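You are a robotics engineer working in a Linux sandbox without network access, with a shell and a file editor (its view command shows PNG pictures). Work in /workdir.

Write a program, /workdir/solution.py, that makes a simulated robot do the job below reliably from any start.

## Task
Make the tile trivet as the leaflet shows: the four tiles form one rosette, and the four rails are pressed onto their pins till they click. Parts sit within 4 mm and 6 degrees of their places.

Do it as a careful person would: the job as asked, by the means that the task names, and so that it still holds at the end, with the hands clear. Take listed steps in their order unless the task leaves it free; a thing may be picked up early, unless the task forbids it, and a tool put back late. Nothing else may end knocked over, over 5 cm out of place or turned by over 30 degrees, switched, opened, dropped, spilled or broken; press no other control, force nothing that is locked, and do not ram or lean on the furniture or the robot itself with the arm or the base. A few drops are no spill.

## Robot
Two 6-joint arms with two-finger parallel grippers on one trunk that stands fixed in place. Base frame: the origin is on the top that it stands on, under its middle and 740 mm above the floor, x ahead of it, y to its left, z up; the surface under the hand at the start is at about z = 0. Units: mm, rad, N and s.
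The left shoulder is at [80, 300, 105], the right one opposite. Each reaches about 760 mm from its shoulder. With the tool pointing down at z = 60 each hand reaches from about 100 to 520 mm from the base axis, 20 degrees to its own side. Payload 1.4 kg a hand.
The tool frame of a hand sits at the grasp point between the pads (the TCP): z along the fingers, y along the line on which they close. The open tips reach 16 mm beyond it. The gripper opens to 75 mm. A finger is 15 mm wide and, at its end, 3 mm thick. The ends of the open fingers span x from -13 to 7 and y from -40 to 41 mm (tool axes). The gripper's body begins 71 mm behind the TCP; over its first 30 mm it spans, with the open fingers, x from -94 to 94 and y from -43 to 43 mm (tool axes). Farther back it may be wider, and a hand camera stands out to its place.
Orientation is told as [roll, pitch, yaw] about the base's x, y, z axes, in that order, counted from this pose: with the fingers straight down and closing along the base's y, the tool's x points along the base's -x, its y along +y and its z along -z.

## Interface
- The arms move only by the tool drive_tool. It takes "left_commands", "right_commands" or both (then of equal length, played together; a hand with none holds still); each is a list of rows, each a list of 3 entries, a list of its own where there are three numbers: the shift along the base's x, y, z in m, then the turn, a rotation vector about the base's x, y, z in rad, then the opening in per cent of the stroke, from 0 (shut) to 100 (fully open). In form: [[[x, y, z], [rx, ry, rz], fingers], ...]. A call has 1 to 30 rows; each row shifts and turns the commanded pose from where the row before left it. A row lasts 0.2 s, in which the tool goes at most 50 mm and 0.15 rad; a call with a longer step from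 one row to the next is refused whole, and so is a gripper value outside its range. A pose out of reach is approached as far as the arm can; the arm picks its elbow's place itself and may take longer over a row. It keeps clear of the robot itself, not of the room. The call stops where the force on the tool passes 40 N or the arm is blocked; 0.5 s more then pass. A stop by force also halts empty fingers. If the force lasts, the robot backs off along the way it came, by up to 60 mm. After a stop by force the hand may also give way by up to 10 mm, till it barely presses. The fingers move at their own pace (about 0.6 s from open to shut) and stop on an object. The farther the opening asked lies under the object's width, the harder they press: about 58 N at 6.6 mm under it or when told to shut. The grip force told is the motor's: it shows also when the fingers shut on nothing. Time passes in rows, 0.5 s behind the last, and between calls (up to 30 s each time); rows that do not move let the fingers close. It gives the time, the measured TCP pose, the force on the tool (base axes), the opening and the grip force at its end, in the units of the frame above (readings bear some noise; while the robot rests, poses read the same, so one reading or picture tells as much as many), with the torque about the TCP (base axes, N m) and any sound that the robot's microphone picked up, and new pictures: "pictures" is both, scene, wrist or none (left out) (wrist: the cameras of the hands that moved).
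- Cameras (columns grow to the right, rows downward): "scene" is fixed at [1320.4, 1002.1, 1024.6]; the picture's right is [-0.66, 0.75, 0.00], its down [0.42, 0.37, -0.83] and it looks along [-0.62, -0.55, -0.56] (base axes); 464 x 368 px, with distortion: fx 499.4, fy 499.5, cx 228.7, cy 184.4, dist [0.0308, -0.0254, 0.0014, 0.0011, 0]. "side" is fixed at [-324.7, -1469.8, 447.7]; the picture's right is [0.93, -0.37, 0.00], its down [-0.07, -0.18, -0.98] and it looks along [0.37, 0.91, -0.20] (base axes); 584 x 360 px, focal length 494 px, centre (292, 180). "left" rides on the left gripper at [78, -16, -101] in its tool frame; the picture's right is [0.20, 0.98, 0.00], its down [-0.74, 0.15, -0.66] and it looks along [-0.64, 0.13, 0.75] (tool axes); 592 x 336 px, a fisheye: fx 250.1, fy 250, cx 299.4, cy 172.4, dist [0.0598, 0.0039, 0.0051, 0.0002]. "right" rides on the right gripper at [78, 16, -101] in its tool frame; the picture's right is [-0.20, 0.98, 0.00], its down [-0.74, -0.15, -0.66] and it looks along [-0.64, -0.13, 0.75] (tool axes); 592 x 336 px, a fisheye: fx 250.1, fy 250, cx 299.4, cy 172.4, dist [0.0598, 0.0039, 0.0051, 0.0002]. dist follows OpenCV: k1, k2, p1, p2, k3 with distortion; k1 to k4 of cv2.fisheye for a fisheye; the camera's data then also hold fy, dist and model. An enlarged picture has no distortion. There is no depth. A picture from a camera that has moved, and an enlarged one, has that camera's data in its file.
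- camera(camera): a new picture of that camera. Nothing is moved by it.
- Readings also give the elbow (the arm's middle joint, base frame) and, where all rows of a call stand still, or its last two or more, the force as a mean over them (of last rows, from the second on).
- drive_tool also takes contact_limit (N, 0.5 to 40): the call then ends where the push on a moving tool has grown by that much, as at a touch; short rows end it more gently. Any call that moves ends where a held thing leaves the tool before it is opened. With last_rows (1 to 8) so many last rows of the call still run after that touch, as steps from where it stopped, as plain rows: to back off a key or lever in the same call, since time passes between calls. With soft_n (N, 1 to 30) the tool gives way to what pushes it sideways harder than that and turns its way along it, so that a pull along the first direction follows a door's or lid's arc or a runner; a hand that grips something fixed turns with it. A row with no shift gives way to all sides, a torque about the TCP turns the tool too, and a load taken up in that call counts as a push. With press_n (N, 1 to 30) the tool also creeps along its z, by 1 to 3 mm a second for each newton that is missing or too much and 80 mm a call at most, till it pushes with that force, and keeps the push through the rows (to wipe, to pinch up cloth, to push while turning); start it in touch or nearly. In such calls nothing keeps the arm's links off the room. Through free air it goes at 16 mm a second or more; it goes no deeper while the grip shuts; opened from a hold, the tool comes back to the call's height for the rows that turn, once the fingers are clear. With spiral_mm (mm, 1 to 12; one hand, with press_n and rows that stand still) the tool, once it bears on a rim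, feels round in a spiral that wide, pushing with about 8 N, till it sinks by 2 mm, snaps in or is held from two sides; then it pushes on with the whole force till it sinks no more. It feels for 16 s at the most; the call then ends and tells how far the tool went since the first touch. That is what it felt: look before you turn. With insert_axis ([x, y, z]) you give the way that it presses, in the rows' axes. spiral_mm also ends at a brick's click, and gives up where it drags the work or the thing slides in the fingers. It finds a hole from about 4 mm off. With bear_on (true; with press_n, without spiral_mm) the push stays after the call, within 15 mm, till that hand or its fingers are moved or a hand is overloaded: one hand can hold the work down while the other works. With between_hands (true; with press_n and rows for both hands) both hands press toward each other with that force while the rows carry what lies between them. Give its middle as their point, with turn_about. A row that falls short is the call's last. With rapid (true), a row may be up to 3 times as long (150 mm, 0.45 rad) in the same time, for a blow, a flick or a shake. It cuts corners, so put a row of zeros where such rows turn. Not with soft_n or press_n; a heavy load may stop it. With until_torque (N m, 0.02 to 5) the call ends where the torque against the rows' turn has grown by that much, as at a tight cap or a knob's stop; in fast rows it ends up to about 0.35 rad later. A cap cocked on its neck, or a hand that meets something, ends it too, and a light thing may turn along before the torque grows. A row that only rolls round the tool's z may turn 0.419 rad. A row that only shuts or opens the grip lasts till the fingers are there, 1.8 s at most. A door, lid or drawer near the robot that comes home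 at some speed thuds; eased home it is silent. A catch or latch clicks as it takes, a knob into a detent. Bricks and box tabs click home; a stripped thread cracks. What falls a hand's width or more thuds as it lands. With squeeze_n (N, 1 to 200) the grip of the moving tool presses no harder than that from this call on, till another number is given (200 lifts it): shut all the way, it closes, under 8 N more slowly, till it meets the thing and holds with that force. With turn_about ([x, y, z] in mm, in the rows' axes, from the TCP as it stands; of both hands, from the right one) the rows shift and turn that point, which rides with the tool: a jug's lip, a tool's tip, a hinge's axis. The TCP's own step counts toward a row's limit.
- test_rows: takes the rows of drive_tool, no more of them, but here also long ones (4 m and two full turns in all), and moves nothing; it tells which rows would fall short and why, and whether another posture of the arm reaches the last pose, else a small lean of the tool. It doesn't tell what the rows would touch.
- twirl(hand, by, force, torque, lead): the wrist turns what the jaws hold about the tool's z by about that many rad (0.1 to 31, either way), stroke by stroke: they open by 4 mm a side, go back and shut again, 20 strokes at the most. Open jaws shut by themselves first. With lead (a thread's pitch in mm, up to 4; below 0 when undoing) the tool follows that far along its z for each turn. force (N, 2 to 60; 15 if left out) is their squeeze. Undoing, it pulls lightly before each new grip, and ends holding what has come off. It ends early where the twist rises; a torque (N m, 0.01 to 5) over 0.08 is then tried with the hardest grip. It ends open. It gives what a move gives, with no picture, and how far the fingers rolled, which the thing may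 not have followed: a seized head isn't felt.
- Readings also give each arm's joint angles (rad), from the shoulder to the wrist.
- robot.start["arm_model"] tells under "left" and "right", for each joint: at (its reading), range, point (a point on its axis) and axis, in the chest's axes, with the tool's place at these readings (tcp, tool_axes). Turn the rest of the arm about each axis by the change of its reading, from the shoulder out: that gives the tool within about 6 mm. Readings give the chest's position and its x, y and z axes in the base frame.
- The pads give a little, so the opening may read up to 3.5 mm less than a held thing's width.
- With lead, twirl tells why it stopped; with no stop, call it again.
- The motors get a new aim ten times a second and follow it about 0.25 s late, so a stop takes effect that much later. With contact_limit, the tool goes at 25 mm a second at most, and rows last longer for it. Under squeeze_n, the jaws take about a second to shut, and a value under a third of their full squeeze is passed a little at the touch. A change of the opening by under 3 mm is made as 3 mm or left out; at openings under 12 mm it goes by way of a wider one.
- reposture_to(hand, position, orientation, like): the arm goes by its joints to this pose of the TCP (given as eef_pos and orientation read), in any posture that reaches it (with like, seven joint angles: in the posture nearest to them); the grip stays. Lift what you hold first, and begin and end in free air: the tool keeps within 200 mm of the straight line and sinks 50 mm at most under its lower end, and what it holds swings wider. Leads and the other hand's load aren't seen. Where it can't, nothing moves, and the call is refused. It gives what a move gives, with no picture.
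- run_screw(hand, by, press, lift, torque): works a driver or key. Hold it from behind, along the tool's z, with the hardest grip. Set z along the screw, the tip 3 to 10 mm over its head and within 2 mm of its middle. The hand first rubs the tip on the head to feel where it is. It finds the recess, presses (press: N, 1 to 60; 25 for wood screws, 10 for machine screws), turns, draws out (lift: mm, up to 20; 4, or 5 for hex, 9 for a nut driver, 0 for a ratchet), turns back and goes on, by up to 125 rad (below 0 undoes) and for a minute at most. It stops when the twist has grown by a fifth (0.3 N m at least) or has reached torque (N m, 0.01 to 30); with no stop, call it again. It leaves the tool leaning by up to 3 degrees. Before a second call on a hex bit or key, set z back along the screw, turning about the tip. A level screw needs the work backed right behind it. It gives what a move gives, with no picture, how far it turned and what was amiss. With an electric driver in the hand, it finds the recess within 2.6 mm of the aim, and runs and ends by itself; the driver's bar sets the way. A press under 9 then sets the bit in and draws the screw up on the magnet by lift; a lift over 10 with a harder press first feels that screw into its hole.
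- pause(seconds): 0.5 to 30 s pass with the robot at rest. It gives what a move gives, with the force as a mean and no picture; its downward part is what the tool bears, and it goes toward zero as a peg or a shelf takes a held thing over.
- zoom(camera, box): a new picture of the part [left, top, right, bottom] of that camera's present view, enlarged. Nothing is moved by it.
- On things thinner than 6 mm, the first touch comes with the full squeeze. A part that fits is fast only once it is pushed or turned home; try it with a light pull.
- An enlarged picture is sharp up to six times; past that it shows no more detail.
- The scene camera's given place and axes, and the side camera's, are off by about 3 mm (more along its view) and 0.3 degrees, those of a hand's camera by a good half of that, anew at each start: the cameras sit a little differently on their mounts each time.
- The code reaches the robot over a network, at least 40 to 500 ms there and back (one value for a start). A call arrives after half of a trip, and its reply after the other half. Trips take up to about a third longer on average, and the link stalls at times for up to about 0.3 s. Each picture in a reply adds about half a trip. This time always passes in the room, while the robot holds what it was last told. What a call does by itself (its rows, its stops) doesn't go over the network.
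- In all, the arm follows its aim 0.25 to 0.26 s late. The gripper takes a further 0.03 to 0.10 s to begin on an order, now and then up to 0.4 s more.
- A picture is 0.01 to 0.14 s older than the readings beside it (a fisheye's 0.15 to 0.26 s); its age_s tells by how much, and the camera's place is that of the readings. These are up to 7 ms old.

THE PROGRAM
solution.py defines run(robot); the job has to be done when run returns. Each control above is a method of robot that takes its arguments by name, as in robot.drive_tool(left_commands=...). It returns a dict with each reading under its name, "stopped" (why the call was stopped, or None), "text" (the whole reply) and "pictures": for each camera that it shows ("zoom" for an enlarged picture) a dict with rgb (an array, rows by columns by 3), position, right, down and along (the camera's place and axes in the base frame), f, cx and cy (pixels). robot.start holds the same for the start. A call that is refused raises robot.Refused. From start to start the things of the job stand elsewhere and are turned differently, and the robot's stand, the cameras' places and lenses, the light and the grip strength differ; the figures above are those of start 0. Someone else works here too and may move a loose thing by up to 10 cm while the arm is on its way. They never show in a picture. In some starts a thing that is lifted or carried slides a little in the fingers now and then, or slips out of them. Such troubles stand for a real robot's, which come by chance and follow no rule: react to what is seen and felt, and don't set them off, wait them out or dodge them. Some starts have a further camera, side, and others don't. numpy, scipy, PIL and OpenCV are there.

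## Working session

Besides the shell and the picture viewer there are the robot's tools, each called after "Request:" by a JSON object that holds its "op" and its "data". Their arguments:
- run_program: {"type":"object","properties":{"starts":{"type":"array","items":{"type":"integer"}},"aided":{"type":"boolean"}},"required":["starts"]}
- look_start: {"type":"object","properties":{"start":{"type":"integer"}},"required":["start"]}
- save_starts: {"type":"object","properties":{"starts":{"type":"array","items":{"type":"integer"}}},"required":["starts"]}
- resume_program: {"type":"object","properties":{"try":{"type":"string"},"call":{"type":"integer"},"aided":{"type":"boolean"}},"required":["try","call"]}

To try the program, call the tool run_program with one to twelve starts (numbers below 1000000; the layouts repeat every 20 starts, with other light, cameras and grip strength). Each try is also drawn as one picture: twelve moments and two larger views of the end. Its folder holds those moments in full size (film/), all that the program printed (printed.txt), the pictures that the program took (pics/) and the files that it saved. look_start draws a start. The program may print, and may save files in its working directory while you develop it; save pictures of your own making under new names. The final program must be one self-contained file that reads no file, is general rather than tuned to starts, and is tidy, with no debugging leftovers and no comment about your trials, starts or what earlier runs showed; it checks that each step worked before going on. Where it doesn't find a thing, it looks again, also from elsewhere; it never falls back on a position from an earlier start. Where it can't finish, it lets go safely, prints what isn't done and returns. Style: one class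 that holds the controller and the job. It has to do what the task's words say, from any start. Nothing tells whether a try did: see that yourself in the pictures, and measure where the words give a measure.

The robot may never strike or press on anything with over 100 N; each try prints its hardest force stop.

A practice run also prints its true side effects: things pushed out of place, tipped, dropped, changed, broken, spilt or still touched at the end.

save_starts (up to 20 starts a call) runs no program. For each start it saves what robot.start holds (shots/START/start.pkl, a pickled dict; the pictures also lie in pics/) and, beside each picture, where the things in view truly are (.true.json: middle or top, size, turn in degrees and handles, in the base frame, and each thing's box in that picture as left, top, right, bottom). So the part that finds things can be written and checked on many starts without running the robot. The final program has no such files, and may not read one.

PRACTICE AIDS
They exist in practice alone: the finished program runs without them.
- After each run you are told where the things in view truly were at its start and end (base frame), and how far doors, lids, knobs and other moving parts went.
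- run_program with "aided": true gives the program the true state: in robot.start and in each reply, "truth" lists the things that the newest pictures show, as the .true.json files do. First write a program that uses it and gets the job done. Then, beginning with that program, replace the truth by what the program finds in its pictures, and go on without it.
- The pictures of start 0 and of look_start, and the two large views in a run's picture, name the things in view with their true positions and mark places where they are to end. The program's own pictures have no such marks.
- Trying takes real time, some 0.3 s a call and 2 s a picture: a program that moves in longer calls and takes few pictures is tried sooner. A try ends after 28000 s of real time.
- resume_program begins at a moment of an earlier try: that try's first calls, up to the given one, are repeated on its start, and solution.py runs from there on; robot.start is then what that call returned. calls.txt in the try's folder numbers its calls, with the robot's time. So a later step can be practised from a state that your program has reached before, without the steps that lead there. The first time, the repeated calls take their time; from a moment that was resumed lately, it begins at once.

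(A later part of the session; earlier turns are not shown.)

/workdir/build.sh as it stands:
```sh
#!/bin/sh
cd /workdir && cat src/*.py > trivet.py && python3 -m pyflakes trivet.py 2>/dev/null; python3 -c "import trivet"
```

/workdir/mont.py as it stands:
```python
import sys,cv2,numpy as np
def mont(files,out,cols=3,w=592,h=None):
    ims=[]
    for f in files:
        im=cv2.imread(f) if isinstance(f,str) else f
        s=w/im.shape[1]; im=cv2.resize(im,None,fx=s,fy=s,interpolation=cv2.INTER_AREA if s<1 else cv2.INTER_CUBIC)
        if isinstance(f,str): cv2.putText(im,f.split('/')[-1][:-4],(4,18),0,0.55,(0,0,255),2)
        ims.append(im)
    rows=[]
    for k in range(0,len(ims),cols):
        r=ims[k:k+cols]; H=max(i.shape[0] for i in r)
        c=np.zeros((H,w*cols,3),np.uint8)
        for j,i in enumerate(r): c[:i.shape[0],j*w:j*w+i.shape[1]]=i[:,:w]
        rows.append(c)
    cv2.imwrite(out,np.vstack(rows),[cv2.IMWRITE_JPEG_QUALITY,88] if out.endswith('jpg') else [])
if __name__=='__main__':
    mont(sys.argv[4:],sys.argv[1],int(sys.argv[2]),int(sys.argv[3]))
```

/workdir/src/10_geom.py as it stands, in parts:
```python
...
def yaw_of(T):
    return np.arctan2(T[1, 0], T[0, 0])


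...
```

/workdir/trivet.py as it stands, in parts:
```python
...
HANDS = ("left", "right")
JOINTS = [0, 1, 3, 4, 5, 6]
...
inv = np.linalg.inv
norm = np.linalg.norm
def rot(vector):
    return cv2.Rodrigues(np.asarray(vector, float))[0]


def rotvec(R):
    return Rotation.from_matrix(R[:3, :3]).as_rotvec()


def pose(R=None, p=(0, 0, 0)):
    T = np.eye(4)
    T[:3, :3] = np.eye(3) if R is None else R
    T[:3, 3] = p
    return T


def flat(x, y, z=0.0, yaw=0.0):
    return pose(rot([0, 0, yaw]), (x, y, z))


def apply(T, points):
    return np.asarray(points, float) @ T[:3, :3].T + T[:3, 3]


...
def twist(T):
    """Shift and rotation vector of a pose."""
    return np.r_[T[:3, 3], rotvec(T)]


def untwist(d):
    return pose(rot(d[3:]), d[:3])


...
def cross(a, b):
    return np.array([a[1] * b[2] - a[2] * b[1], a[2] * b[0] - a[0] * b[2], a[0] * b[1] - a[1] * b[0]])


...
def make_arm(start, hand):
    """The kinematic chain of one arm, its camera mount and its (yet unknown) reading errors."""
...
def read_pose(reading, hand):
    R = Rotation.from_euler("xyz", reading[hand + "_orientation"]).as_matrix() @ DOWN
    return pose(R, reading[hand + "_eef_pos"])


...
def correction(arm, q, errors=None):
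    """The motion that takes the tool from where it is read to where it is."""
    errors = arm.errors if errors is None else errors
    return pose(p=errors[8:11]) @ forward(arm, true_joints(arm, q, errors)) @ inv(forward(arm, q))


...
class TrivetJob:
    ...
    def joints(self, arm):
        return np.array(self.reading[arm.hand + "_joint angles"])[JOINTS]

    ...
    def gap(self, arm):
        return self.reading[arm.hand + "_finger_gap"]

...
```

```bash
cd /workdir
python3 - <<'E'
import pickle,glob,cv2,numpy as np
from mont import mont
ims=[]
for d in sorted(glob.glob('runs/009_start*')+glob.glob('runs/01[01]_start*')):
    s,log,st=pickle.load(open(d+'/log.pkl','rb'))
    l=[x for x in log if x[1]=='right' and x[0]=='survey'][2]
    im=cv2.cvtColor(l[3]['rgb'],cv2.COLOR_RGB2BGR)[:440].copy(); cv2.putText(im,d[-2:],(5,30),0,1,(0,0,255),2); ims.append(im)
mont(ims,'v/a.jpg',5,380)
E
```

```text
(no output)
```

View /workdir/v/a.jpg

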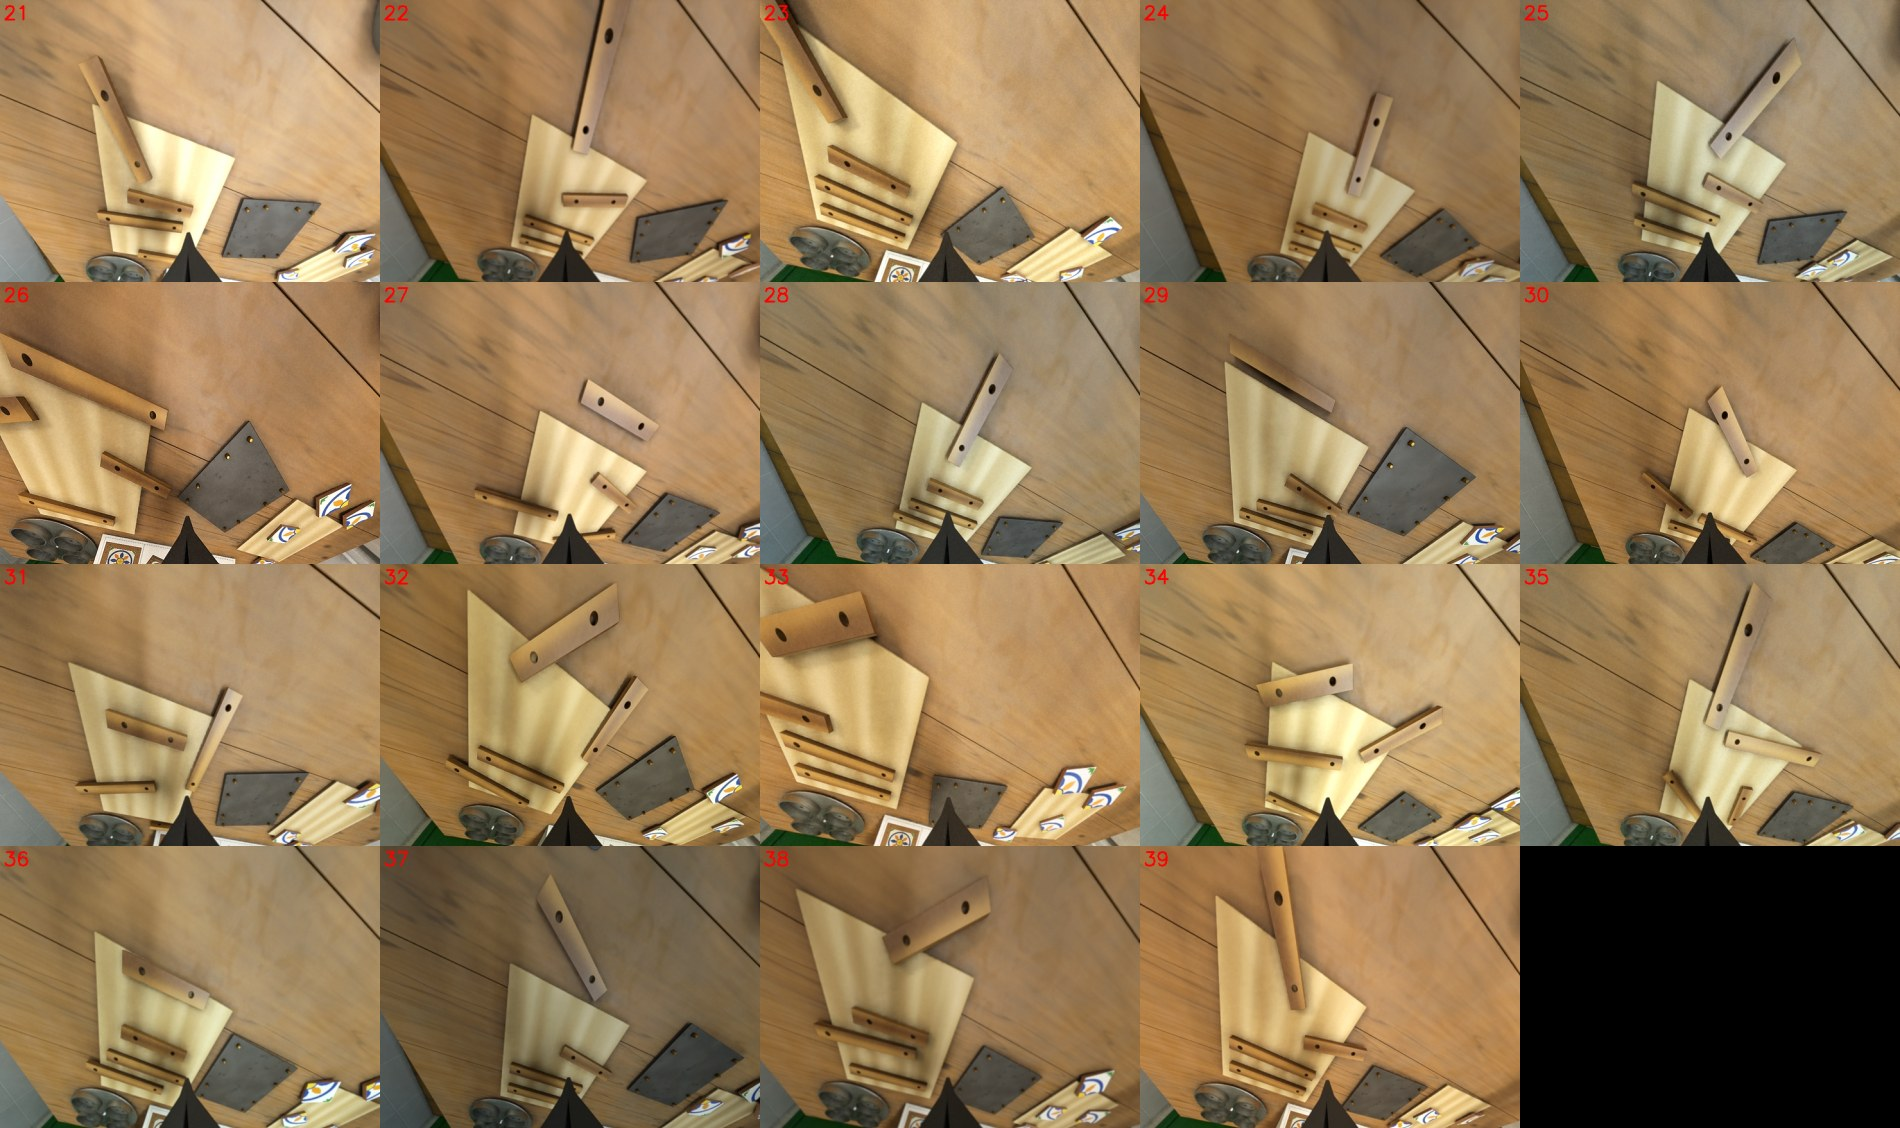

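```bash
cd /workdir && cat > src/20_shapes.py <<'E'

# ---------------------------------------------------------------- shapes
# A shape is a box with points on the edges that show in a picture. Each point is a row of six vectors:
# its place, the edge's direction, the way across it, the normals of the two faces that meet there, and
# the change of colour on that way (zero for any change); then whether it shows in outline only, and its weight.

X, Y, Z = np.eye(3)
ANY = np.zeros(3)


def edge_point(place, along, across, faces, change, outline=False, weight=1.0):
    return np.r_[place, along, across, faces[0], faces[1], change, outline, weight]


def box_edges(half, step, change=ANY, outline=False, inset=0.3, weights=(1.0, 1.0, 1.0)):
    rows = []
    for axis, s1, s2 in product(range(3), (-1, 1), (-1, 1)):
        along, a, b = np.roll(np.eye(3), -axis, axis=0) * [[1], [s1], [s2]]
        count = int(2 * half[axis] / step)
        for s in (np.arange(count) + 0.5) / max(count, 1) * 2 - 1:
            place = (s * along + a + b) * half - inset * (a + b)
            rows.append(edge_point(place, along, a + b, (a, b), change, outline, weights[axis]))
    return rows


def painted(corners, z, change, weight=1.0):
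    """Points midway between the corners of a line on a level face; across is to its right."""
    corners = np.c_[corners, np.full(len(corners), z)]
    up = Z * np.sign(z)
    return [edge_point((a + b) / 2, (b - a) / norm(b - a), cross(b - a, Z) / norm(b - a), (up, up), change, False, weight)
            for a, b in zip(corners, corners[1:])]


def arc(centre, radius, first, last, count):
    angles = np.radians(np.linspace(first, last, count + 1))
    return np.c_[np.cos(angles), np.sin(angles)] * radius / np.cos((angles[1] - angles[0]) / 2) + centre


def halved(corners):
    corners = np.array(corners, float)
    return np.insert(corners, np.arange(1, len(corners)), (corners[1:] + corners[:-1]) / 2, axis=0)


def make_shape(name, half, rows, period):
    return Record(name=name, half=np.array(half, float), edges=np.array(rows), period=np.radians(period))


def tile_shape():
    """The yellow corner, which goes to the rosette's middle, is the one at -x, -y."""
    corner, from_blue = np.array([-29.0, -29.0]), np.array([0.8, 0.6, 0.1])
    rows = painted(arc(corner, 14.5, 8, 82, 5), 5, [-0.7, -0.55, 0.4])
    rows += painted(arc(corner, 46.7, 3, 87, 14), 5, -from_blue) + painted(arc(corner, 53.9, 3, 87, 16), 5, from_blue)
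    for line, change in (([(44.1, 0), (35.7, 6.1), (25.65, 7.65), (17.1, 3)], from_blue),
                         ([(14.4, 9.8), (23.8, 12.4), (29.7, 20.6), (31.3, 31.3)], [0, 0.4, 0.9]),
                         ([(47.3, 47.3), (53.2, 48.4), (55, 40.7)], [0.7, 0.4, 0.6])):
        line = halved(line) + corner
        rows += painted(line, 5, change) + painted(line[::-1, ::-1], 5, change)
    return make_shape("tile", (29, 29, 5), rows, 360)


def rail_shape(name, length, holes):
    half = np.array([length / 2, 11, 6.5])
    rows = box_edges(half, 4.3, weights=(0.6, 1.2, 0.6))
    for x, z in product((-holes, holes), (-6.5, 6.5)):
        rows += painted(arc((x, 0), 3.85, 0, 360, 12), z, [0.75, 0.55, 0.35], 1.5)
    return make_shape(name, half, rows, 180)


def base_shape():
    half = np.array([82.5, 82.5, 5.5])
    rows = [row for row in box_edges(half, 6.5, [1.2, 0, -1.2], True, 0.4) if row[2] > 5]
    profile = np.array([(3.3, 5.5), (3.3, 13.0), (1.6, 16.5)])
    for (x, y), sx, sy in product(((64, 70.5), (70.5, 34)), (-1, 1), (-1, 1)):
        for angle in np.arange(12) * np.pi / 6:
            out = rot(angle * Z) @ X
            faces = [-Z, out, 0.9 * out + 0.44 * Z, Z]
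            for i, (radius, z) in enumerate(profile):
                place = [sx * x, sy * y, z] + radius * out
                rows.append(edge_point(place, cross(Z, out), faces[i] + faces[i + 1], faces[i:i + 2], 1.3 * Z, True))
    return make_shape("base", half, rows, 180)


def board_shape(name, length):
    half = np.array([length / 2, 100, 5])
    rows = box_edges(half, 9, [-0.5, -0.7, -0.5], True)
    return make_shape(name, half, rows, 90 if length == 200 else 180)


def moved_edges(shape, T):
    edges = shape.edges.copy()
    edges[:, :15] = (edges[:, :15].reshape(-1, 3) @ T[:3, :3].T).reshape(-1, 15)
    edges[:, :3] += T[:3, 3]
    return edges


TILE, BASE = tile_shape(), base_shape()
LONG, SHORT = rail_shape("long rail", 163, 64), rail_shape("short rail", 117, 34)
BOARDS = board_shape("tile board", 200), board_shape("rail board", 260)
E
cat > src/30_vision.py <<'E'

# ---------------------------------------------------------------- vision

FINGER = ((19, -7, 5, 3.5), (-10, -14, 7, 8.5), (-46, -24, 8, 28), (-64, -28, 8, 32))  # z, x from, x to, thickness


def project(view, points):
    """Pixels of points given in the camera's frame."""
    return points[..., :2] / np.maximum(points[..., 2:], 1) * view.focal + view.centre


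def sample(image, pixels):
    pixels = pixels.astype(np.float32)
    return cv2.remap(image, pixels[..., 0], pixels[..., 1], cv2.INTER_LINEAR, borderMode=cv2.BORDER_REPLICATE)


def make_view(arm, reading, picture):
    """A picture with its camera's place as read, and a mask of what the gripper doesn't hide."""
    view = Record(arm=arm, rgb=picture["rgb"].astype(np.float32), focal=picture["f"], read=read_pose(reading, arm.hand),
                  centre=np.array([picture["cx"], picture["cy"]]), joints=np.array(reading[arm.hand + "_joint angles"])[JOINTS])
    inner = reading[arm.hand + "_finger_gap"] / 2
    solids = [list(product((-40, 12), (-75, 75), (-58, -130)))]
    for side, rings in product((-1, 1), zip(FINGER, FINGER[1:])):
        solids.append([(x, side * (inner + y), z) for z, x0, x1, thick in rings for x in (x0, x1) for y in (-1, thick)])
    free = np.ones(view.rgb.shape[:2], np.uint8)
    for corners in solids:
        pixels = project(view, apply(inv(arm.mount), corners))
        cv2.fillConvexPoly(free, cv2.convexHull(np.round(pixels).astype(np.int32)), 0)
    view.free = cv2.erode(free, np.ones((5, 5), np.uint8), borderValue=0).astype(np.float32)
    return view


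def camera_pose(view):
    return correction(view.arm, view.joints) @ view.read @ view.arm.mount


def hidden_by(thing, eye, points):
    """Which of the points lie behind a thing, seen from the eye."""
    to_thing = inv(thing.pose)
    eye, half = apply(to_thing, eye), thing.shape.half
    rays = apply(to_thing, points) - eye + 1e-9
    a, b = (-half - eye) / rays, (half - eye) / rays
    enter, leave = np.minimum(a, b).max(axis=1), np.maximum(a, b).min(axis=1)
    return (enter < leave) & (enter < 1 - 1.2 / norm(rays, axis=1))


def facing(edges, eye):
    """The edge points that show from the eye, given in their own frame."""
    rays = eye - edges[:, :3]
    rays /= norm(rays, axis=1)[:, None]
    turned = np.sort([(edges[:, 9:12] * rays).sum(axis=1), (edges[:, 12:15] * rays).sum(axis=1)], axis=0)
    return edges[((turned[0] <= 0) & (turned[1] > 0)) | ((turned[0] > 0.14) & (edges[:, 18] == 0))]


def edge_profiles(view, edges, to_camera, reach):
    """For each edge point: how strong an edge there is at each pixel across it, and how a twist of the thing moves it."""
    points = apply(to_camera, edges[:, :3])
    pixels = project(view, points)
    along = project(view, apply(to_camera, edges[:, :3] + 0.1 * edges[:, 3:6])) - pixels
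    along /= norm(along, axis=1)[:, None] + 1e-12
    across = along[:, ::-1] * [-1, 1]
    outward = project(view, apply(to_camera, edges[:, :3] + 0.1 * edges[:, 6:9])) - pixels
    across *= np.where((across * outward).sum(axis=1) < 0, -1, 1)[:, None]
    slope = np.c_[across * view.focal, -((pixels - view.centre) * across).sum(axis=1)] / np.maximum(points[:, 2:], 1)
    slope = slope @ to_camera[:3, :3]
    line = pixels[:, None] + np.arange(-reach - 1, reach + 2)[:, None] * across[:, None]
    colours = sum(sample(view.rgb, line + shift * along[:, None]) for shift in (-1.3, 0, 1.3)) / 3
    change = (colours[:, 2:] - colours[:, :-2]) / (colours.mean(axis=(1, 2), keepdims=True) + 20)
    expected = np.maximum(np.einsum("ijk,ik->ij", change, edges[:, 15:18]), 0)
    strength = np.where(edges[:, 15:18].any(axis=1)[:, None], expected, norm(change, axis=2))
    free = sample(view.free, line[:, 1:-1]) * (points[:, 2:] > 20)
    return strength * free, free[:, reach] > 0.9, np.c_[slope, np.cross(edges[:, :3], slope)], pixels


def fit(view, edges, guess, spread, slack, others=()):
    """Draw a thing's pose onto the edges in a picture, from up to slack mm off and within spread (mm, rad) of the guess.

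    The result has the pose, the share of the edge points in view that were met, the share that is in view, and the
    information matrix."""
    camera, T = camera_pose(view), guess
    reach = int(np.clip(slack * view.focal / max(apply(inv(camera), guess[:3, 3])[2], 60), 4, 36))
    prior = np.diag(1 / np.square(spread))
    for reach in [reach // 2 ** i for i in range(4) if reach // 2 ** i > 3] + [3, 3]:
        turned = facing(edges, apply(inv(T), camera[:3, 3]))
        shown = turned
        for other in others:
            shown = shown[~hidden_by(other, camera[:3, 3], apply(T, shown[:, :3]))]
        if len(shown) < 8:
            return Record(pose=guess, score=0.0, seen=0.0)
        strength, free, jacobian, pixels = edge_profiles(view, shown, inv(camera) @ T, reach)
        offsets, pull = np.arange(-reach, reach + 1), strength ** 3 / (1 + (strength / 0.25) ** 2)
        step, drift = np.zeros(6), twist(inv(guess) @ T)
        for width in reach * np.array([0.6, 0.5, 0.4, 0.35]):
            near = pull * np.exp(-0.5 * ((offsets - (jacobian @ step)[:, None]) / width) ** 2)
            mass = near.sum(axis=1) + 1e-12
            found = near @ offsets / mass
            weight = shown[:, 19] * free * mass / (mass + 0.05 ** 3) / (width ** 2 + 3 * (found - jacobian @ step) ** 2)
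            information = jacobian.T @ (jacobian * weight[:, None])
            step = np.linalg.solve(information + prior, jacobian.T @ (weight * found) - prior @ drift)
        T = T @ untwist(step)
    peak = strength[:, 2:5].max(axis=1)
    met = peak ** 2 / (peak ** 2 + 0.06 ** 2) * (peak > 0.8 * strength.max(axis=1)) * np.exp(-(found - jacobian @ step) ** 2)
    weight = shown[:, 19] * free
    return Record(pose=T, score=met @ weight / (weight.sum() + 1e-9), seen=weight.sum() / turned[:, 19].sum(),
                  information=information, pixels=pixels[free], met=met[free])


def level_map(view, height, scale, size):
    """The picture as it lies on a level plane below the camera: colours, where they are valid, and the map's corner."""
    camera = camera_pose(view)
    corner = camera[:2, 3] + 0.45 * camera[2, 3] * camera[:2, 2] / norm(camera[:2, 2]) - scale * size / 2
    xs, ys = np.meshgrid(np.arange(size) * scale + corner[0], np.arange(size) * scale + corner[1])
    points = apply(inv(camera), np.dstack([xs, ys, np.full(xs.shape, height)]))
    pixels = project(view, points)
    valid = sample(view.free, pixels) * (points[..., 2] > 20) * (norm(points, axis=2) < 1.9 * (camera[2, 3] - height))
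    return sample(cv2.GaussianBlur(view.rgb, (0, 0), 0.7), pixels), valid, corner


def edge_field(view, height, scale):
    """The spectrum of the edges on that plane, each as a complex number of twice its direction."""
    size = cv2.getOptimalDFTSize(int(800 / scale))
    colours, valid, corner = level_map(view, height, scale / 2, 2 * size)
    logs = np.log(colours + 20)
    field = ((cv2.Sobel(logs, -1, 1, 0) + 1j * cv2.Sobel(logs, -1, 0, 1)) ** 2).sum(axis=2) / 64
    field = np.dstack([field.real, field.imag]) * (valid / (np.abs(field) + 0.035 ** 2))[..., None]
    field = cv2.GaussianBlur(field.astype(np.float32), (0, 0), 1.5)[::2, ::2]
    return Record(spectrum=cv2.dft(field), corner=corner, scale=scale, height=height)


def matches(field, edges, period, count):
    """The level poses at which a shape's top edges lie best on the field's."""
    edges = edges[(np.abs(edges[:, 5]) < 0.1) & (np.maximum(edges[:, 11], edges[:, 14]) > 0.9)]
    size, radius = len(field.spectrum), norm(edges[:, :2], axis=1).max()
    best, best_yaw = np.zeros((2, size, size), np.float32)
    for yaw in np.linspace(0, period, int(period * radius / field.scale / 2.2), endpoint=False):
        places = (edges[:, 0] + 1j * edges[:, 1]) * np.exp(1j * yaw) / field.scale
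        values = -edges[:, 19] * np.exp(2j * (np.arctan2(edges[:, 4], edges[:, 3]) + yaw)) / edges[:, 19].sum()
        template = np.zeros((size, size, 2), np.float32)
        np.add.at(template, (np.round(places.imag).astype(int), np.round(places.real).astype(int)), np.c_[values.real, values.imag])
        spectrum = cv2.mulSpectrums(field.spectrum, cv2.dft(template), 0, conjB=True)
        score = cv2.idft(spectrum, flags=cv2.DFT_SCALE)[..., 0]
        best_yaw[score > best] = yaw
        best = np.maximum(best, score)
    rows, columns = np.nonzero((best >= cv2.dilate(best, np.ones((7, 7), np.uint8))) & (best > 0.1))
    order = np.argsort(-best[rows, columns])[:count]
    return [(flat(*(field.corner + field.scale * np.array([c, r])), field.height, best_yaw[r, c]), best[r, c])
            for r, c in zip(rows[order], columns[order])]
E
./build.sh; cat > data.py <<'E'
import pickle,glob,numpy as np,cv2
import trivet as t
from trivet import *
np.set_printoptions(precision=2,suppress=True,linewidth=170)
DIRS={int(d.split('start')[1]):d for d in glob.glob('/workdir/runs/009_start*')+glob.glob('/workdir/runs/01[01]_start*')+['/workdir/runs/007_start20']}
def load(n):
    s,log,st=pickle.load(open(DIRS[n]+'/log.pkl','rb'))
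    arms={h:make_arm(s,h) for h in HANDS}
    V=[]
    for l in log:
        v=make_view(arms[l[1]],l[2],l[3]); v.tag=l[0]; V.append(v)
    truth=[]
    for lst in [s['truth']]+[l[4] or [] for l in log if len(l)>4]:
        for x in lst:
            if x['centre'][2]>0 and not any(y['name']==x['name'] and norm(np.array(y['centre'])-x['centre'])<5 for y in truth): truth.append(x)
    return arms,V,truth
def draw(v,fits,scale=1):
    im=cv2.cvtColor(v.rgb.astype(np.uint8),cv2.COLOR_RGB2BGR); im[v.free<.5]=im[v.free<.5]//2+[60,0,0]
    im=cv2.resize(im,None,fx=scale,fy=scale,interpolation=cv2.INTER_CUBIC)
    for f in fits:
        if not hasattr(f,'pixels') or not len(f.pixels): continue
        for p,m in zip(f.pixels,f.met):
            cv2.circle(im,tuple(np.round(((p+.5)*scale-.5)*16).astype(int)),14,(0,int(255*m),int(255*(1-m))),-1,cv2.LINE_AA,4)
        cv2.putText(im,'%.2f/%.2f'%(f.score,f.seen),tuple((f.pixels.mean(0)*scale).astype(int)),0,0.45*scale**.5,(255,0,255),1)
    return im
E
cat > t1.py <<'E'
from data import *
from mont import mont
import time,sys
arms,V,truth=load(int(sys.argv[1]))
ims=[]
for v in V:
    if v.tag!='survey': continue
    t0=time.time()
    F=edge_field(v,11,5); M=matches(F,BASE.edges,np.pi/2,2); t1=time.time()
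    fits=[fit(v,BASE.edges,T@flat(0,0,-5.5,k*np.pi/2),[15,15,10,.06,.06,.1],14) for T,s in M for k in(0,1)]
    f=max(fits,key=lambda f:f.score*f.seen**.3)
    print(v.arm.hand,[round(float(s),2) for T,s in M],[(round(f.score,2),round(f.seen,2)) for f in fits],f.pose[:3,3],np.degrees(rotvec(f.pose)),'%.2f %.2f'%(t1-t0,time.time()-t1))
    ims.append(draw(v,[f])[:450])
print([x for x in truth if 'base' in x['name']])
mont(ims,'v/a.jpg',4,480)
E
python3 t1.py 29 | sed 's/np.float64//g'
```

```text
left [0.17, 0.17] [((0.14), (1.0)), ((0.16), (1.0)), ((0.11), (1.0)), ((0.11), (1.0))] [180.4  726.5    6.16] [ -0.69  -1.55 164.49] 0.03 0.02
left [0.2, 0.17] [((0.21), (0.82)), ((0.15), (0.79)), ((0.2), (0.93)), ((0.18), (0.95))] [558.44 169.08   4.76] [1.87 0.81 4.93] 0.03 0.02
left [0.26, 0.23] [((0.46), (1.0)), ((0.81), (1.0)), ((0.13), (1.0)), ((0.11), (1.0))] [245.77  -7.38   6.71] [ 0.28  0.56 90.29] 0.03 0.02
left [0.23, 0.17] [((0.48), (0.89)), ((0.81), (0.95)), ((0.3), (1.0)), ((0.23), (1.0))] [245.52  -8.57   8.32] [ 0.74  0.77 90.45] 0.02 0.02
left [0.22, 0.16] [((0.18), (1.0)), ((0.21), (1.0)), ((0.18), (0.6)), ((0.16), (0.62))] [409.02 -27.42  14.66] [ 0.27  1.82 90.59] 0.03 0.02
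left [0.18, 0.18] [((0.21), (0.85)), ((0.19), (0.77)), ((0.11), (1.0)), ((0.15), (1.0))] [559.61 176.87  10.27] [ 5.11  0.77 -2.54] 0.02 0.02
right [0.2, 0.18] [((0.45), (1.0)), ((0.52), (1.0)), ((0.34), (0.67)), ((0.31), (0.82))] [ 129.66 -702.48   23.65] [ -2.92   5.75 178.94] 0.02 0.01
right [0.26, 0.24] [((0.28), (1.0)), ((0.27), (1.0)), ((0.28), (1.0)), ((0.25), (1.0))] [ 304.94 -198.27    8.57] [-1.63  1.63  2.66] 0.02 0.01
right [0.26, 0.23] [((0.25), (0.88)), ((0.2), (0.88)), ((0.21), (0.88)), ((0.24), (0.92))] [ 290.05 -190.93   15.68] [-1.57  1.78 -0.19] 0.02 0.02
right [0.18, 0.18] [((0.35), (0.72)), ((0.26), (0.73)), ((0.4), (0.63)), ((0.44), (0.5))] [ 276.79 -176.91    8.19] [-1.05 -3.11 92.02] 0.02 0.02
right [0.16, 0.15] [((0.24), (0.52)), ((0.18), (0.59)), ((0.12), (0.94)), ((0.13), (0.96))] [ 282.97 -159.47    4.89] [-1.22 -1.14  2.91] 0.02 0.02
right [0.17, 0.16] [((0.24), (0.75)), ((0.16), (0.76)), ((0.06), (1.0)), ((0.07), (1.0))] [ 482.84 -478.22   -1.16] [-3.59 -1.6  85.56] 0.02 0.02
[{'name': 'trivet base', 'centre': [245.0, -8.0, 11.0], 'size': [165.0, 165.0, 22.0], 'yaw': -90.0, 'tilt': 0, 'foot_top_z': [0.0, 22.0]}]
```

View /workdir/v/a.jpg

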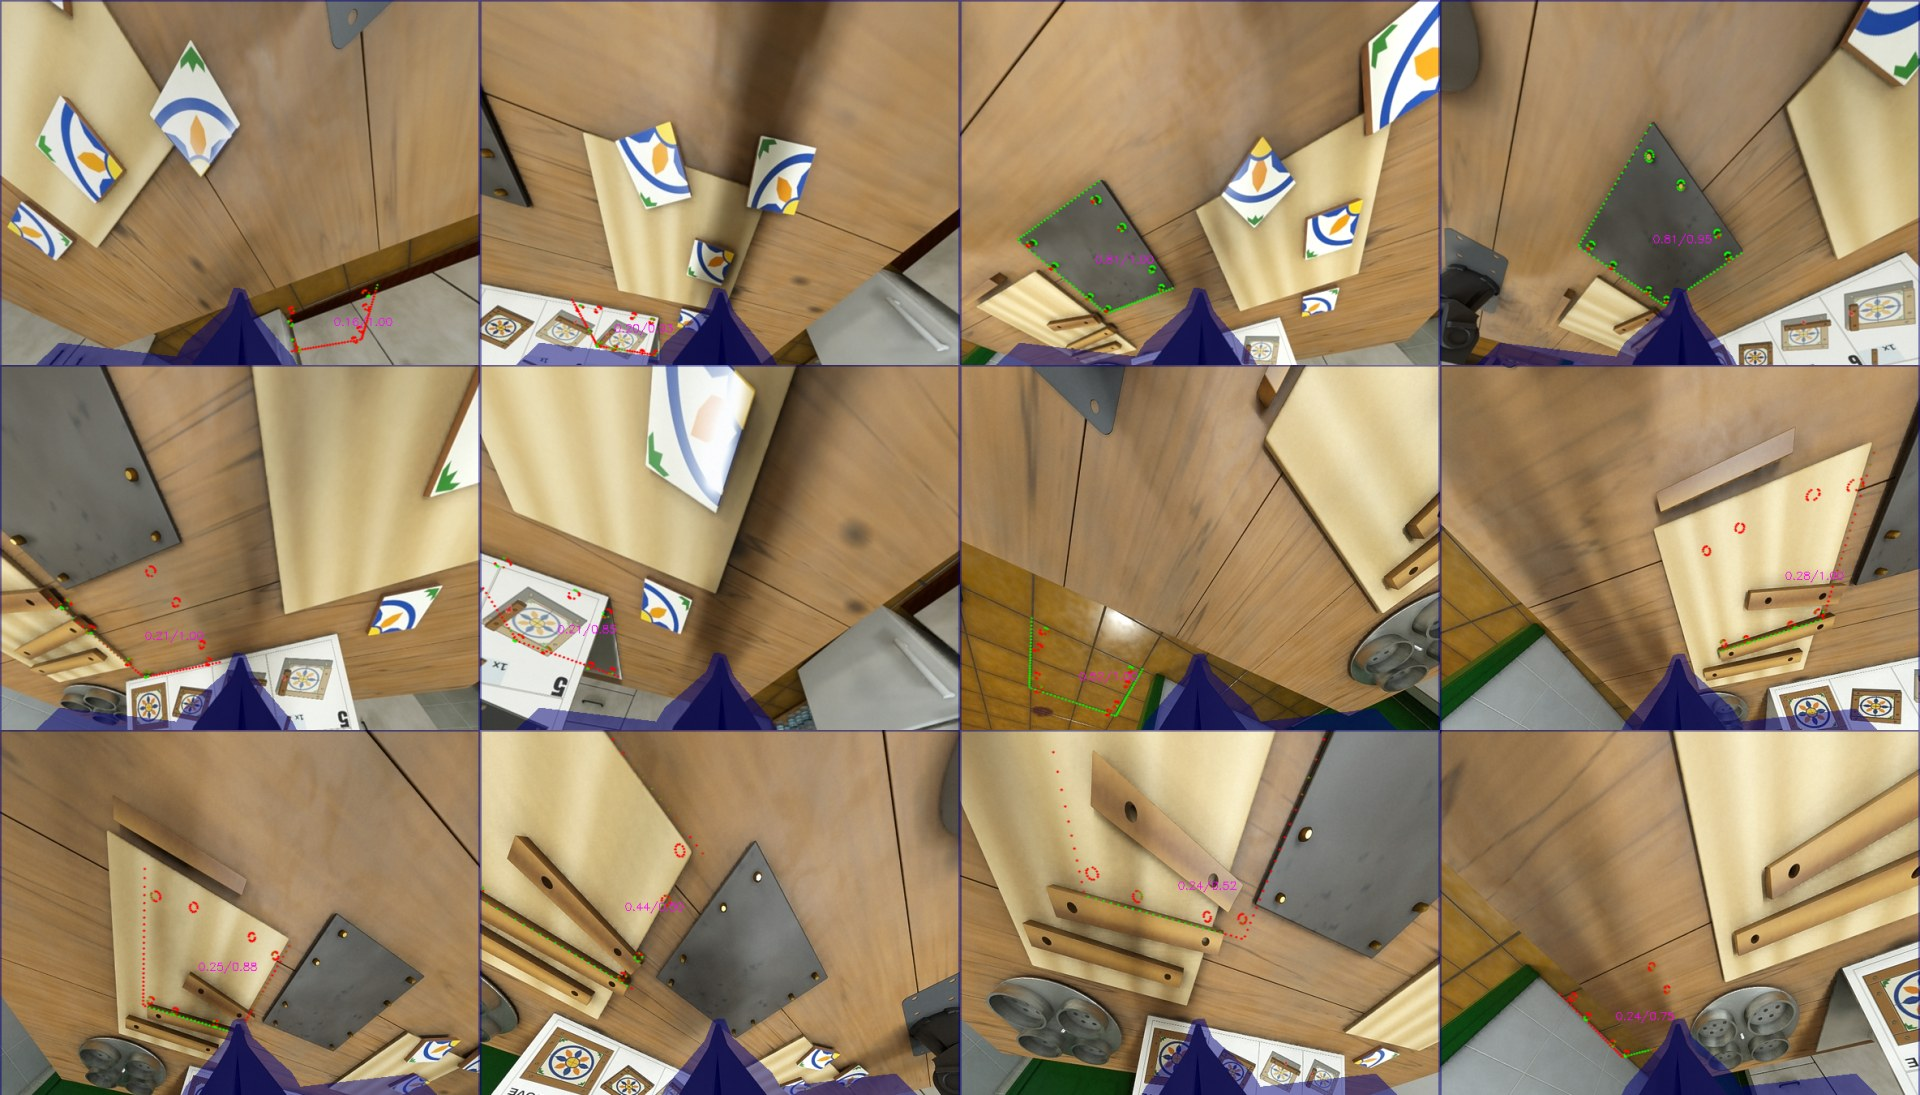

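```bash
cd /workdir && python3 - <<'E'
s=open('src/30_vision.py').read()
s=s.replace('def edge_field(view, height, scale):','def edge_field(view, height, scale, tint):')
s=s.replace('    logs = np.log(colours + 20)\n','    logs = cv2.transform(np.log(colours + 20), tint)\n')
open('src/30_vision.py','w').write(s)
E
./build.sh; cat > t1.py <<'E'
from data import *
from mont import mont
import time,sys
HUE=np.array([[1,0,-1],[1,-1,0],[0,0,0.]])
for n in range(20,40):
    arms,V,truth=load(n); tb=[x for x in truth if 'base' in x['name']][0]
    out=[];bad=0
    for v in V:
        if v.tag!='survey': continue
        F=edge_field(v,11,6,HUE); M=matches(F,BASE.edges[BASE.edges[:,2]<5.4],np.pi/2,4)
        fits=[fit(v,BASE.edges,T@flat(0,0,-5.5,k*np.pi/2),[15,15,10,.06,.06,.1],14) for T,s in M for k in(0,1)]
        good=[(f.score,f.seen,i//2) for i,f in enumerate(fits) if norm(f.pose[:2,3]-tb['centre'][:2])<35 and abs((np.degrees(yaw_of(f.pose))-tb['yaw']+90)%180-90)<10]
        w=[f.score for i,f in enumerate(fits) if f.seen>.6 and not(norm(f.pose[:2,3]-tb['centre'][:2])<35 and abs((np.degrees(yaw_of(f.pose))-tb['yaw']+90)%180-90)<10)]
        bad=max([bad]+w)
        out.append('%.2f/%.1f/%d'%max(good) if good else '    -     ')
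    print(n,' '.join(out[1:5]),'|',' '.join(out[7:11]),'bad %.2f'%bad)
E
python3 t1.py
```

```text
20 0.84/0.6/0 0.76/0.6/0 0.86/1.0/0 0.83/1.0/0 |     -          -      0.80/0.8/0 0.81/0.5/0 bad 0.48
21 0.89/0.5/0 0.85/0.9/0 0.83/1.0/0 0.88/0.7/0 |     -      0.80/1.0/0 0.79/0.6/0 0.81/0.7/0 bad 0.52
22 0.87/0.7/0 0.87/0.9/0 0.85/1.0/0 0.89/0.6/2 |     -      0.82/1.0/0 0.81/0.8/0     -      bad 0.53
23     -      0.83/0.9/0 0.79/0.8/0 0.85/0.9/0 |     -      0.81/0.7/0 0.82/0.9/0 0.86/1.0/0 bad 0.50
24 0.87/0.8/0 0.80/0.9/0 0.86/1.0/0 0.90/0.6/0 |     -      0.81/1.0/0 0.87/0.5/2     -      bad 0.51
25 0.91/0.8/0 0.80/0.9/0 0.83/1.0/0 0.88/0.7/0 |     -      0.84/1.0/0 0.84/0.6/0 0.53/0.7/1 bad 0.54
26     -      0.80/1.0/0 0.79/0.9/0 0.81/0.5/0 |     -      0.82/1.0/0 0.85/1.0/0 0.86/0.6/1 bad 0.52
27 0.87/0.8/0 0.83/0.9/0 0.88/1.0/0 0.89/0.6/0 |     -      0.86/1.0/0 0.85/0.6/0 0.85/0.5/3 bad 0.52
28 0.86/0.9/0 0.83/0.7/0 0.85/1.0/0 0.86/1.0/0 |     -      0.82/0.9/0 0.76/0.6/0 0.83/0.9/0 bad 0.52
29     -      0.81/1.0/0 0.81/1.0/0 0.80/0.5/1 |     -      0.81/1.0/0 0.86/1.0/0     -      bad 0.53
30 0.83/1.0/0 0.81/0.7/0 0.87/1.0/0 0.84/1.0/0 |     -      0.74/0.6/2     -      0.59/0.7/1 bad 0.52
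31 0.86/0.6/0 0.83/0.7/0 0.84/0.9/0 0.86/1.0/0 |     -      0.81/1.0/0 0.79/0.8/0 0.77/0.8/0 bad 0.52
32 0.83/0.5/0 0.81/0.8/0 0.82/1.0/0 0.79/0.6/0 |     -      0.82/1.0/0 0.80/0.8/0 0.83/0.4/2 bad 0.49
33     -      0.84/0.5/1 0.72/0.5/0 0.81/1.0/0 |     -      0.80/0.5/0 0.82/1.0/0 0.81/1.0/0 bad 0.50
34 0.86/1.0/0 0.77/0.7/0 0.81/1.0/0 0.80/1.0/0 |     -      0.82/0.9/0 0.85/0.5/0 0.81/0.9/0 bad 0.51
35 0.91/1.0/0 0.81/0.9/0 0.85/1.0/0 0.87/0.8/0 |     -      0.83/0.8/0 0.83/0.5/1 0.70/0.6/3 bad 0.53
36 0.83/0.3/3 0.49/0.9/0 0.81/0.8/0 0.78/0.8/0 |     -      0.81/0.9/0 0.80/0.7/0 0.70/0.8/0 bad 0.50
37 0.87/0.4/1 0.82/1.0/0 0.87/0.8/0     -      |     -      0.83/1.0/0 0.85/0.9/0 0.82/0.4/2 bad 0.52
38     -      0.84/0.9/0 0.82/0.7/0 0.84/0.9/0 | 0.87/0.4/3 0.80/0.7/0 0.82/0.8/0 0.82/1.0/0 bad 0.47
39 0.79/0.6/0 0.66/0.6/0 0.80/0.8/0 0.82/1.0/0 |     -      0.82/0.7/0 0.79/0.7/0 0.85/1.0/0 bad 0.53
```

```bash
cd /workdir && cat > t2.py <<'E'
from data import *
from mont import mont
ims=[]
for n in (21,22,23,24,25,26):
    arms,V,truth=load(n)
    for v in V:
        if v.tag!='fing': continue
        for s in(-1,1):
            Ti=inv(v.arm.mount)
            c=project(v,apply(Ti,[0,s*38,10])).round().astype(int)
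            crop=cv2.cvtColor(v.rgb.astype(np.uint8),cv2.COLOR_RGB2BGR)[c[1]-30:c[1]+50,c[0]-30:c[0]+30]
            crop=cv2.resize(((crop/255.)**.6*255).astype(np.uint8),None,fx=4,fy=4,interpolation=cv2.INTER_CUBIC)
            for P in [(3,s*37.5,17),(-6,s*37.5,17),(3,s*40,17),(-6,s*40,17),(3,s*37.5,0),(-10,s*37.5,0),(3,s*43,0)]:
                p=(project(v,apply(Ti,P))-c+30+.5)*4-.5
                cv2.circle(crop,tuple(p.round().astype(int)),2,(0,255,0),-1)
            ims.append(crop)
mont(ims,'v/a.jpg',8,240)
E
python3 t2.py
```

```text
(no output)
```

View /workdir/v/a.jpg

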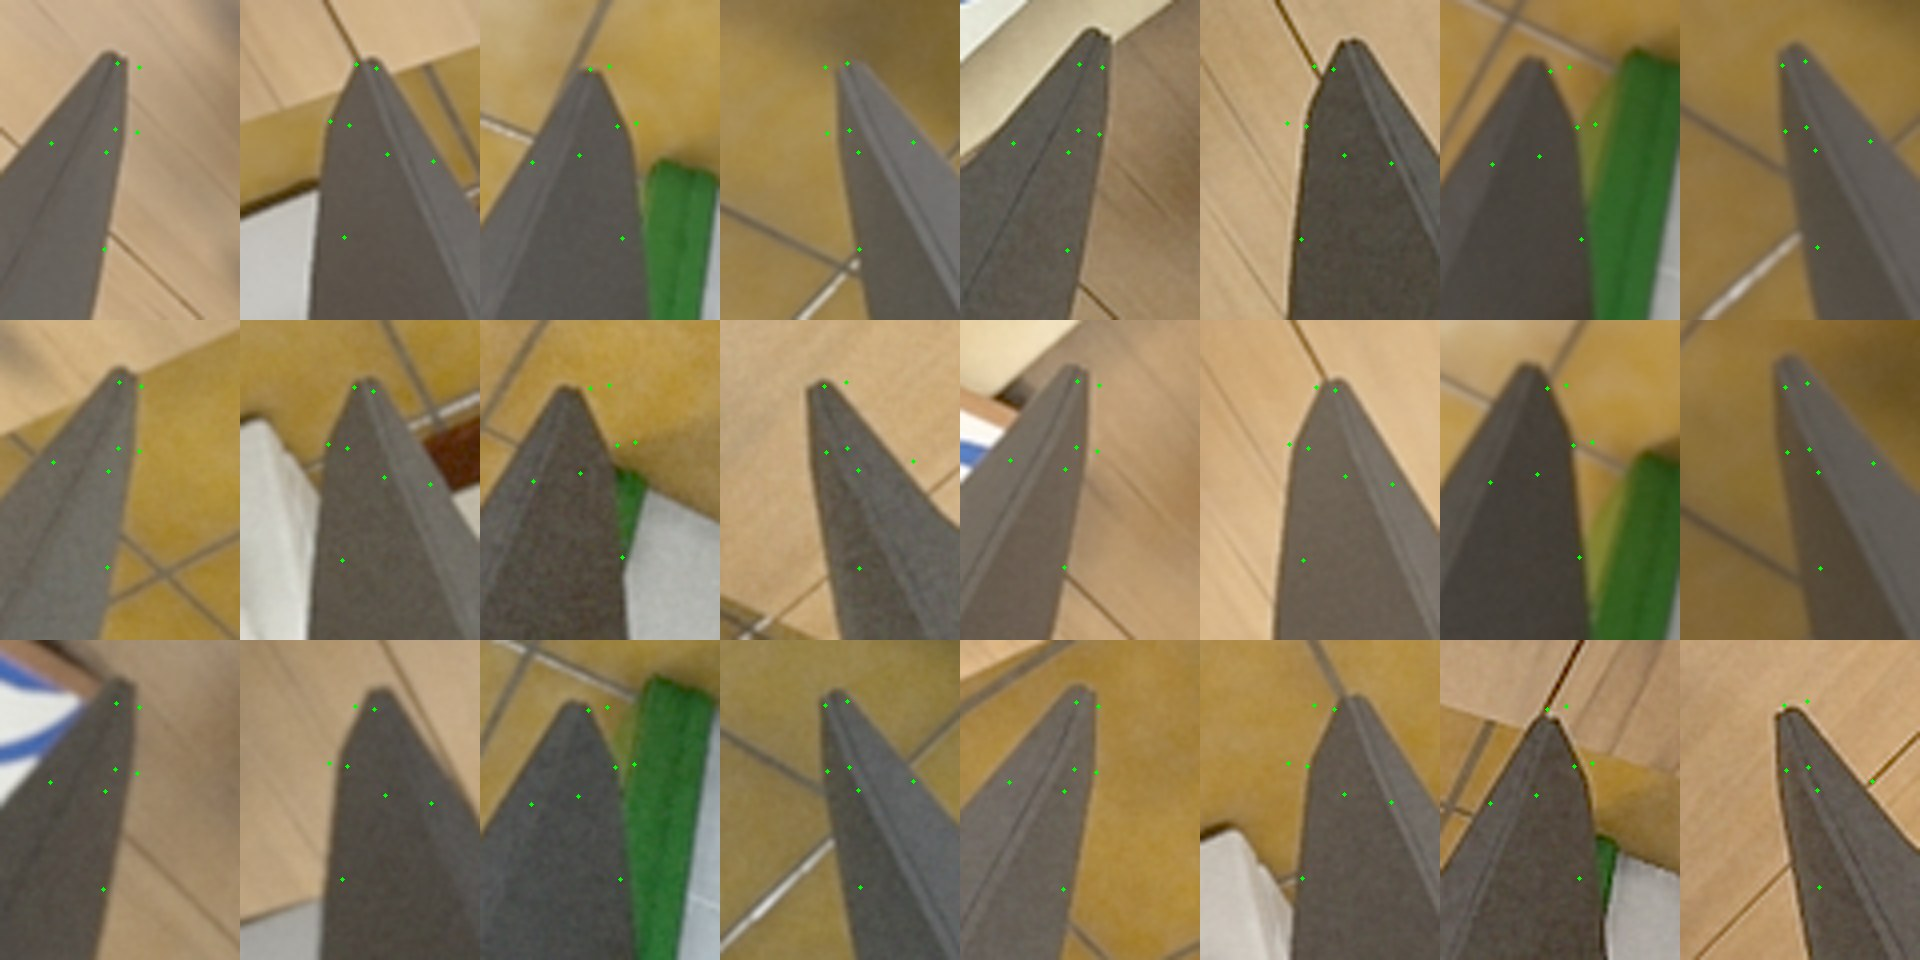

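```bash
cd /workdir && cat > t2.py <<'E'
from data import *
from mont import mont
def model(p,gap=75):
    z0,xf,xn,th,xf2,xn2,th2=p; z1=-8
    rows=[]
    for s in(-1,1):
        P=np.array([(xf2,0,z1),(xf,0,z0),(xn,0,z0),(xn,th,z0),(xn2,th2,z1)],float)+[0,gap/2,0]
        for a,b,out,(lo,hi,n),w in zip(P,P[1:],(-Y,-Y,Z,Y),((0,.9,10),(.25,.8,3),(.35,.65,2),(.12,1,10)),(1,1,3,1)):
            m=np.array([1,s,1])
            for k in np.linspace(lo,hi,n): rows.append(edge_point((a+(b-a)*k)*m,(b-a)/norm(b-a)*m,out*m,(X,X),[.6,.55,.4],False,w))
    return np.array(rows)
Vs=[]
for n in range(20,40):
    arms,V,truth=load(n)
    for v in V:
        if v.tag=='fing': v.free[:]=1; Vs.append(v)
p=np.array([17,-5,3,2.5,-12,5,7.5])
for it in range(8):
    A=[];b=[];D=[];F=[]
    for v in Vs:
        f=fit(v,model(p),v.read,[3,3,3,1e-4,1e-4,1e-4],7); F.append(f)
        Tc=inv(camera_pose(v))@f.pose; E=model(p)
        st,fr,J,px=edge_profiles(v,E,Tc,3); w=st**3+1e-9; r=w@np.arange(-3,4)/w.sum(1); W=np.sqrt(E[:,19]*(w.sum(1)>1e-3)/(1+r*r))
        Jp=np.array([((model(p+np.eye(7)[i]*.01)[:,:3]-E[:,:3])*J[:,:3]).sum(1)/.01 for i in range(7)]).T
        Jt=J[:,:3]*W[:,None]; N=np.eye(len(E))-Jt@np.linalg.pinv(Jt)
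        A.append(N@(Jp*W[:,None])); b.append(N@(r*W)); D.append(twist(inv(v.read)@f.pose)[:3])
    A=np.vstack(A);b=np.concatenate(b);D=np.array(D)
    p=p+np.linalg.solve(A.T@A+np.eye(7)*1,A.T@b); m=D.mean(0)
    p=p+[m[2],m[0],m[0],0,m[0],m[0],0]
    print(p,'rms',b.std().round(2),'mean',m,'sd',D.std(0),np.min([f.score for f in F]).round(2))
print(D.T)
ims=[]
for v,f in list(zip(Vs,F))[:12]:
    ims.append(draw(v,[f],3)[690:990,450:1330])
mont(ims,'v/a.jpg',2,880)
E
python3 t2.py
```

```text
[ 16.28  -3.11   6.36   2.98 -15.49   6.75   7.3 ] rms 0.66 mean [ 0.88 -0.46  0.53] sd [1.57 1.05 2.04] 0.41
[ 14.66  -4.33   6.41   2.84 -20.34   6.62   6.74] rms 0.5 mean [-1.53 -0.41  0.  ] sd [1.63 1.01 1.86] 0.35
[ 14.53  -5.43   5.84   2.77 -22.91   6.37   6.23] rms 0.39 mean [-1.13 -0.39  0.81] sd [1.65 0.96 1.7 ] 0.67
[ 14.72  -5.74   5.77   2.75 -23.64   6.36   6.22] rms 0.32 mean [-0.28 -0.39  0.54] sd [1.65 0.94 1.7 ] 0.7
[ 14.77  -5.86   5.71   2.75 -24.02   6.33   6.26] rms 0.3 mean [-0.15 -0.38  0.24] sd [1.65 0.94 1.69] 0.71
[ 14.82  -5.93   5.67   2.75 -24.22   6.31   6.28] rms 0.3 mean [-0.09 -0.38  0.15] sd [1.65 0.94 1.69] 0.7
[ 14.84  -5.96   5.65   2.75 -24.32   6.3    6.29] rms 0.3 mean [-0.04 -0.38  0.08] sd [1.65 0.94 1.7 ] 0.7
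[ 14.86  -5.98   5.64   2.74 -24.38   6.3    6.29] rms 0.3 mean [-0.02 -0.38  0.05] sd [1.65 0.94 1.7 ] 0.7
[[-0.01  1.35 -0.41 -0.37  2.61  1.6  -0.72 -0.23  0.48  1.76  1.68  0.45  2.37 -2.91 -2.31 -1.19 -1.38  2.13  0.45  2.17 -0.77 -0.79  1.98  2.16 -1.59 -1.84 -3.25
  -0.49  0.71 -1.17 -0.72  0.37 -2.14 -0.05  0.58 -1.36  1.3  -0.44  2.78 -3.66]
 [-1.51 -1.58 -1.03  0.37  0.98 -0.96 -0.54 -2.44 -0.75 -1.55 -0.13 -1.07  0.56 -1.09  0.33  1.19  0.24 -0.51  0.93 -0.08  0.01  0.78 -0.48 -1.37 -0.23  0.76  0.62
  -0.3  -0.75 -0.51  0.33  0.24  1.25 -0.52 -0.97 -0.99 -0.22 -0.05 -3.   -1.23]
 [-1.44 -1.37  0.56 -1.69  1.12 -0.87  1.99 -0.45 -0.09  1.32  0.44 -0.17 -2.15  1.47 -0.05  0.76  3.1   1.73 -0.11 -4.61  0.66  2.14 -0.09 -2.52  1.64  2.46  0.92
  -0.17  2.49 -1.98  1.05 -3.82  0.7  -1.12  0.31  2.38 -1.98  0.02 -0.66  0.02]]
```

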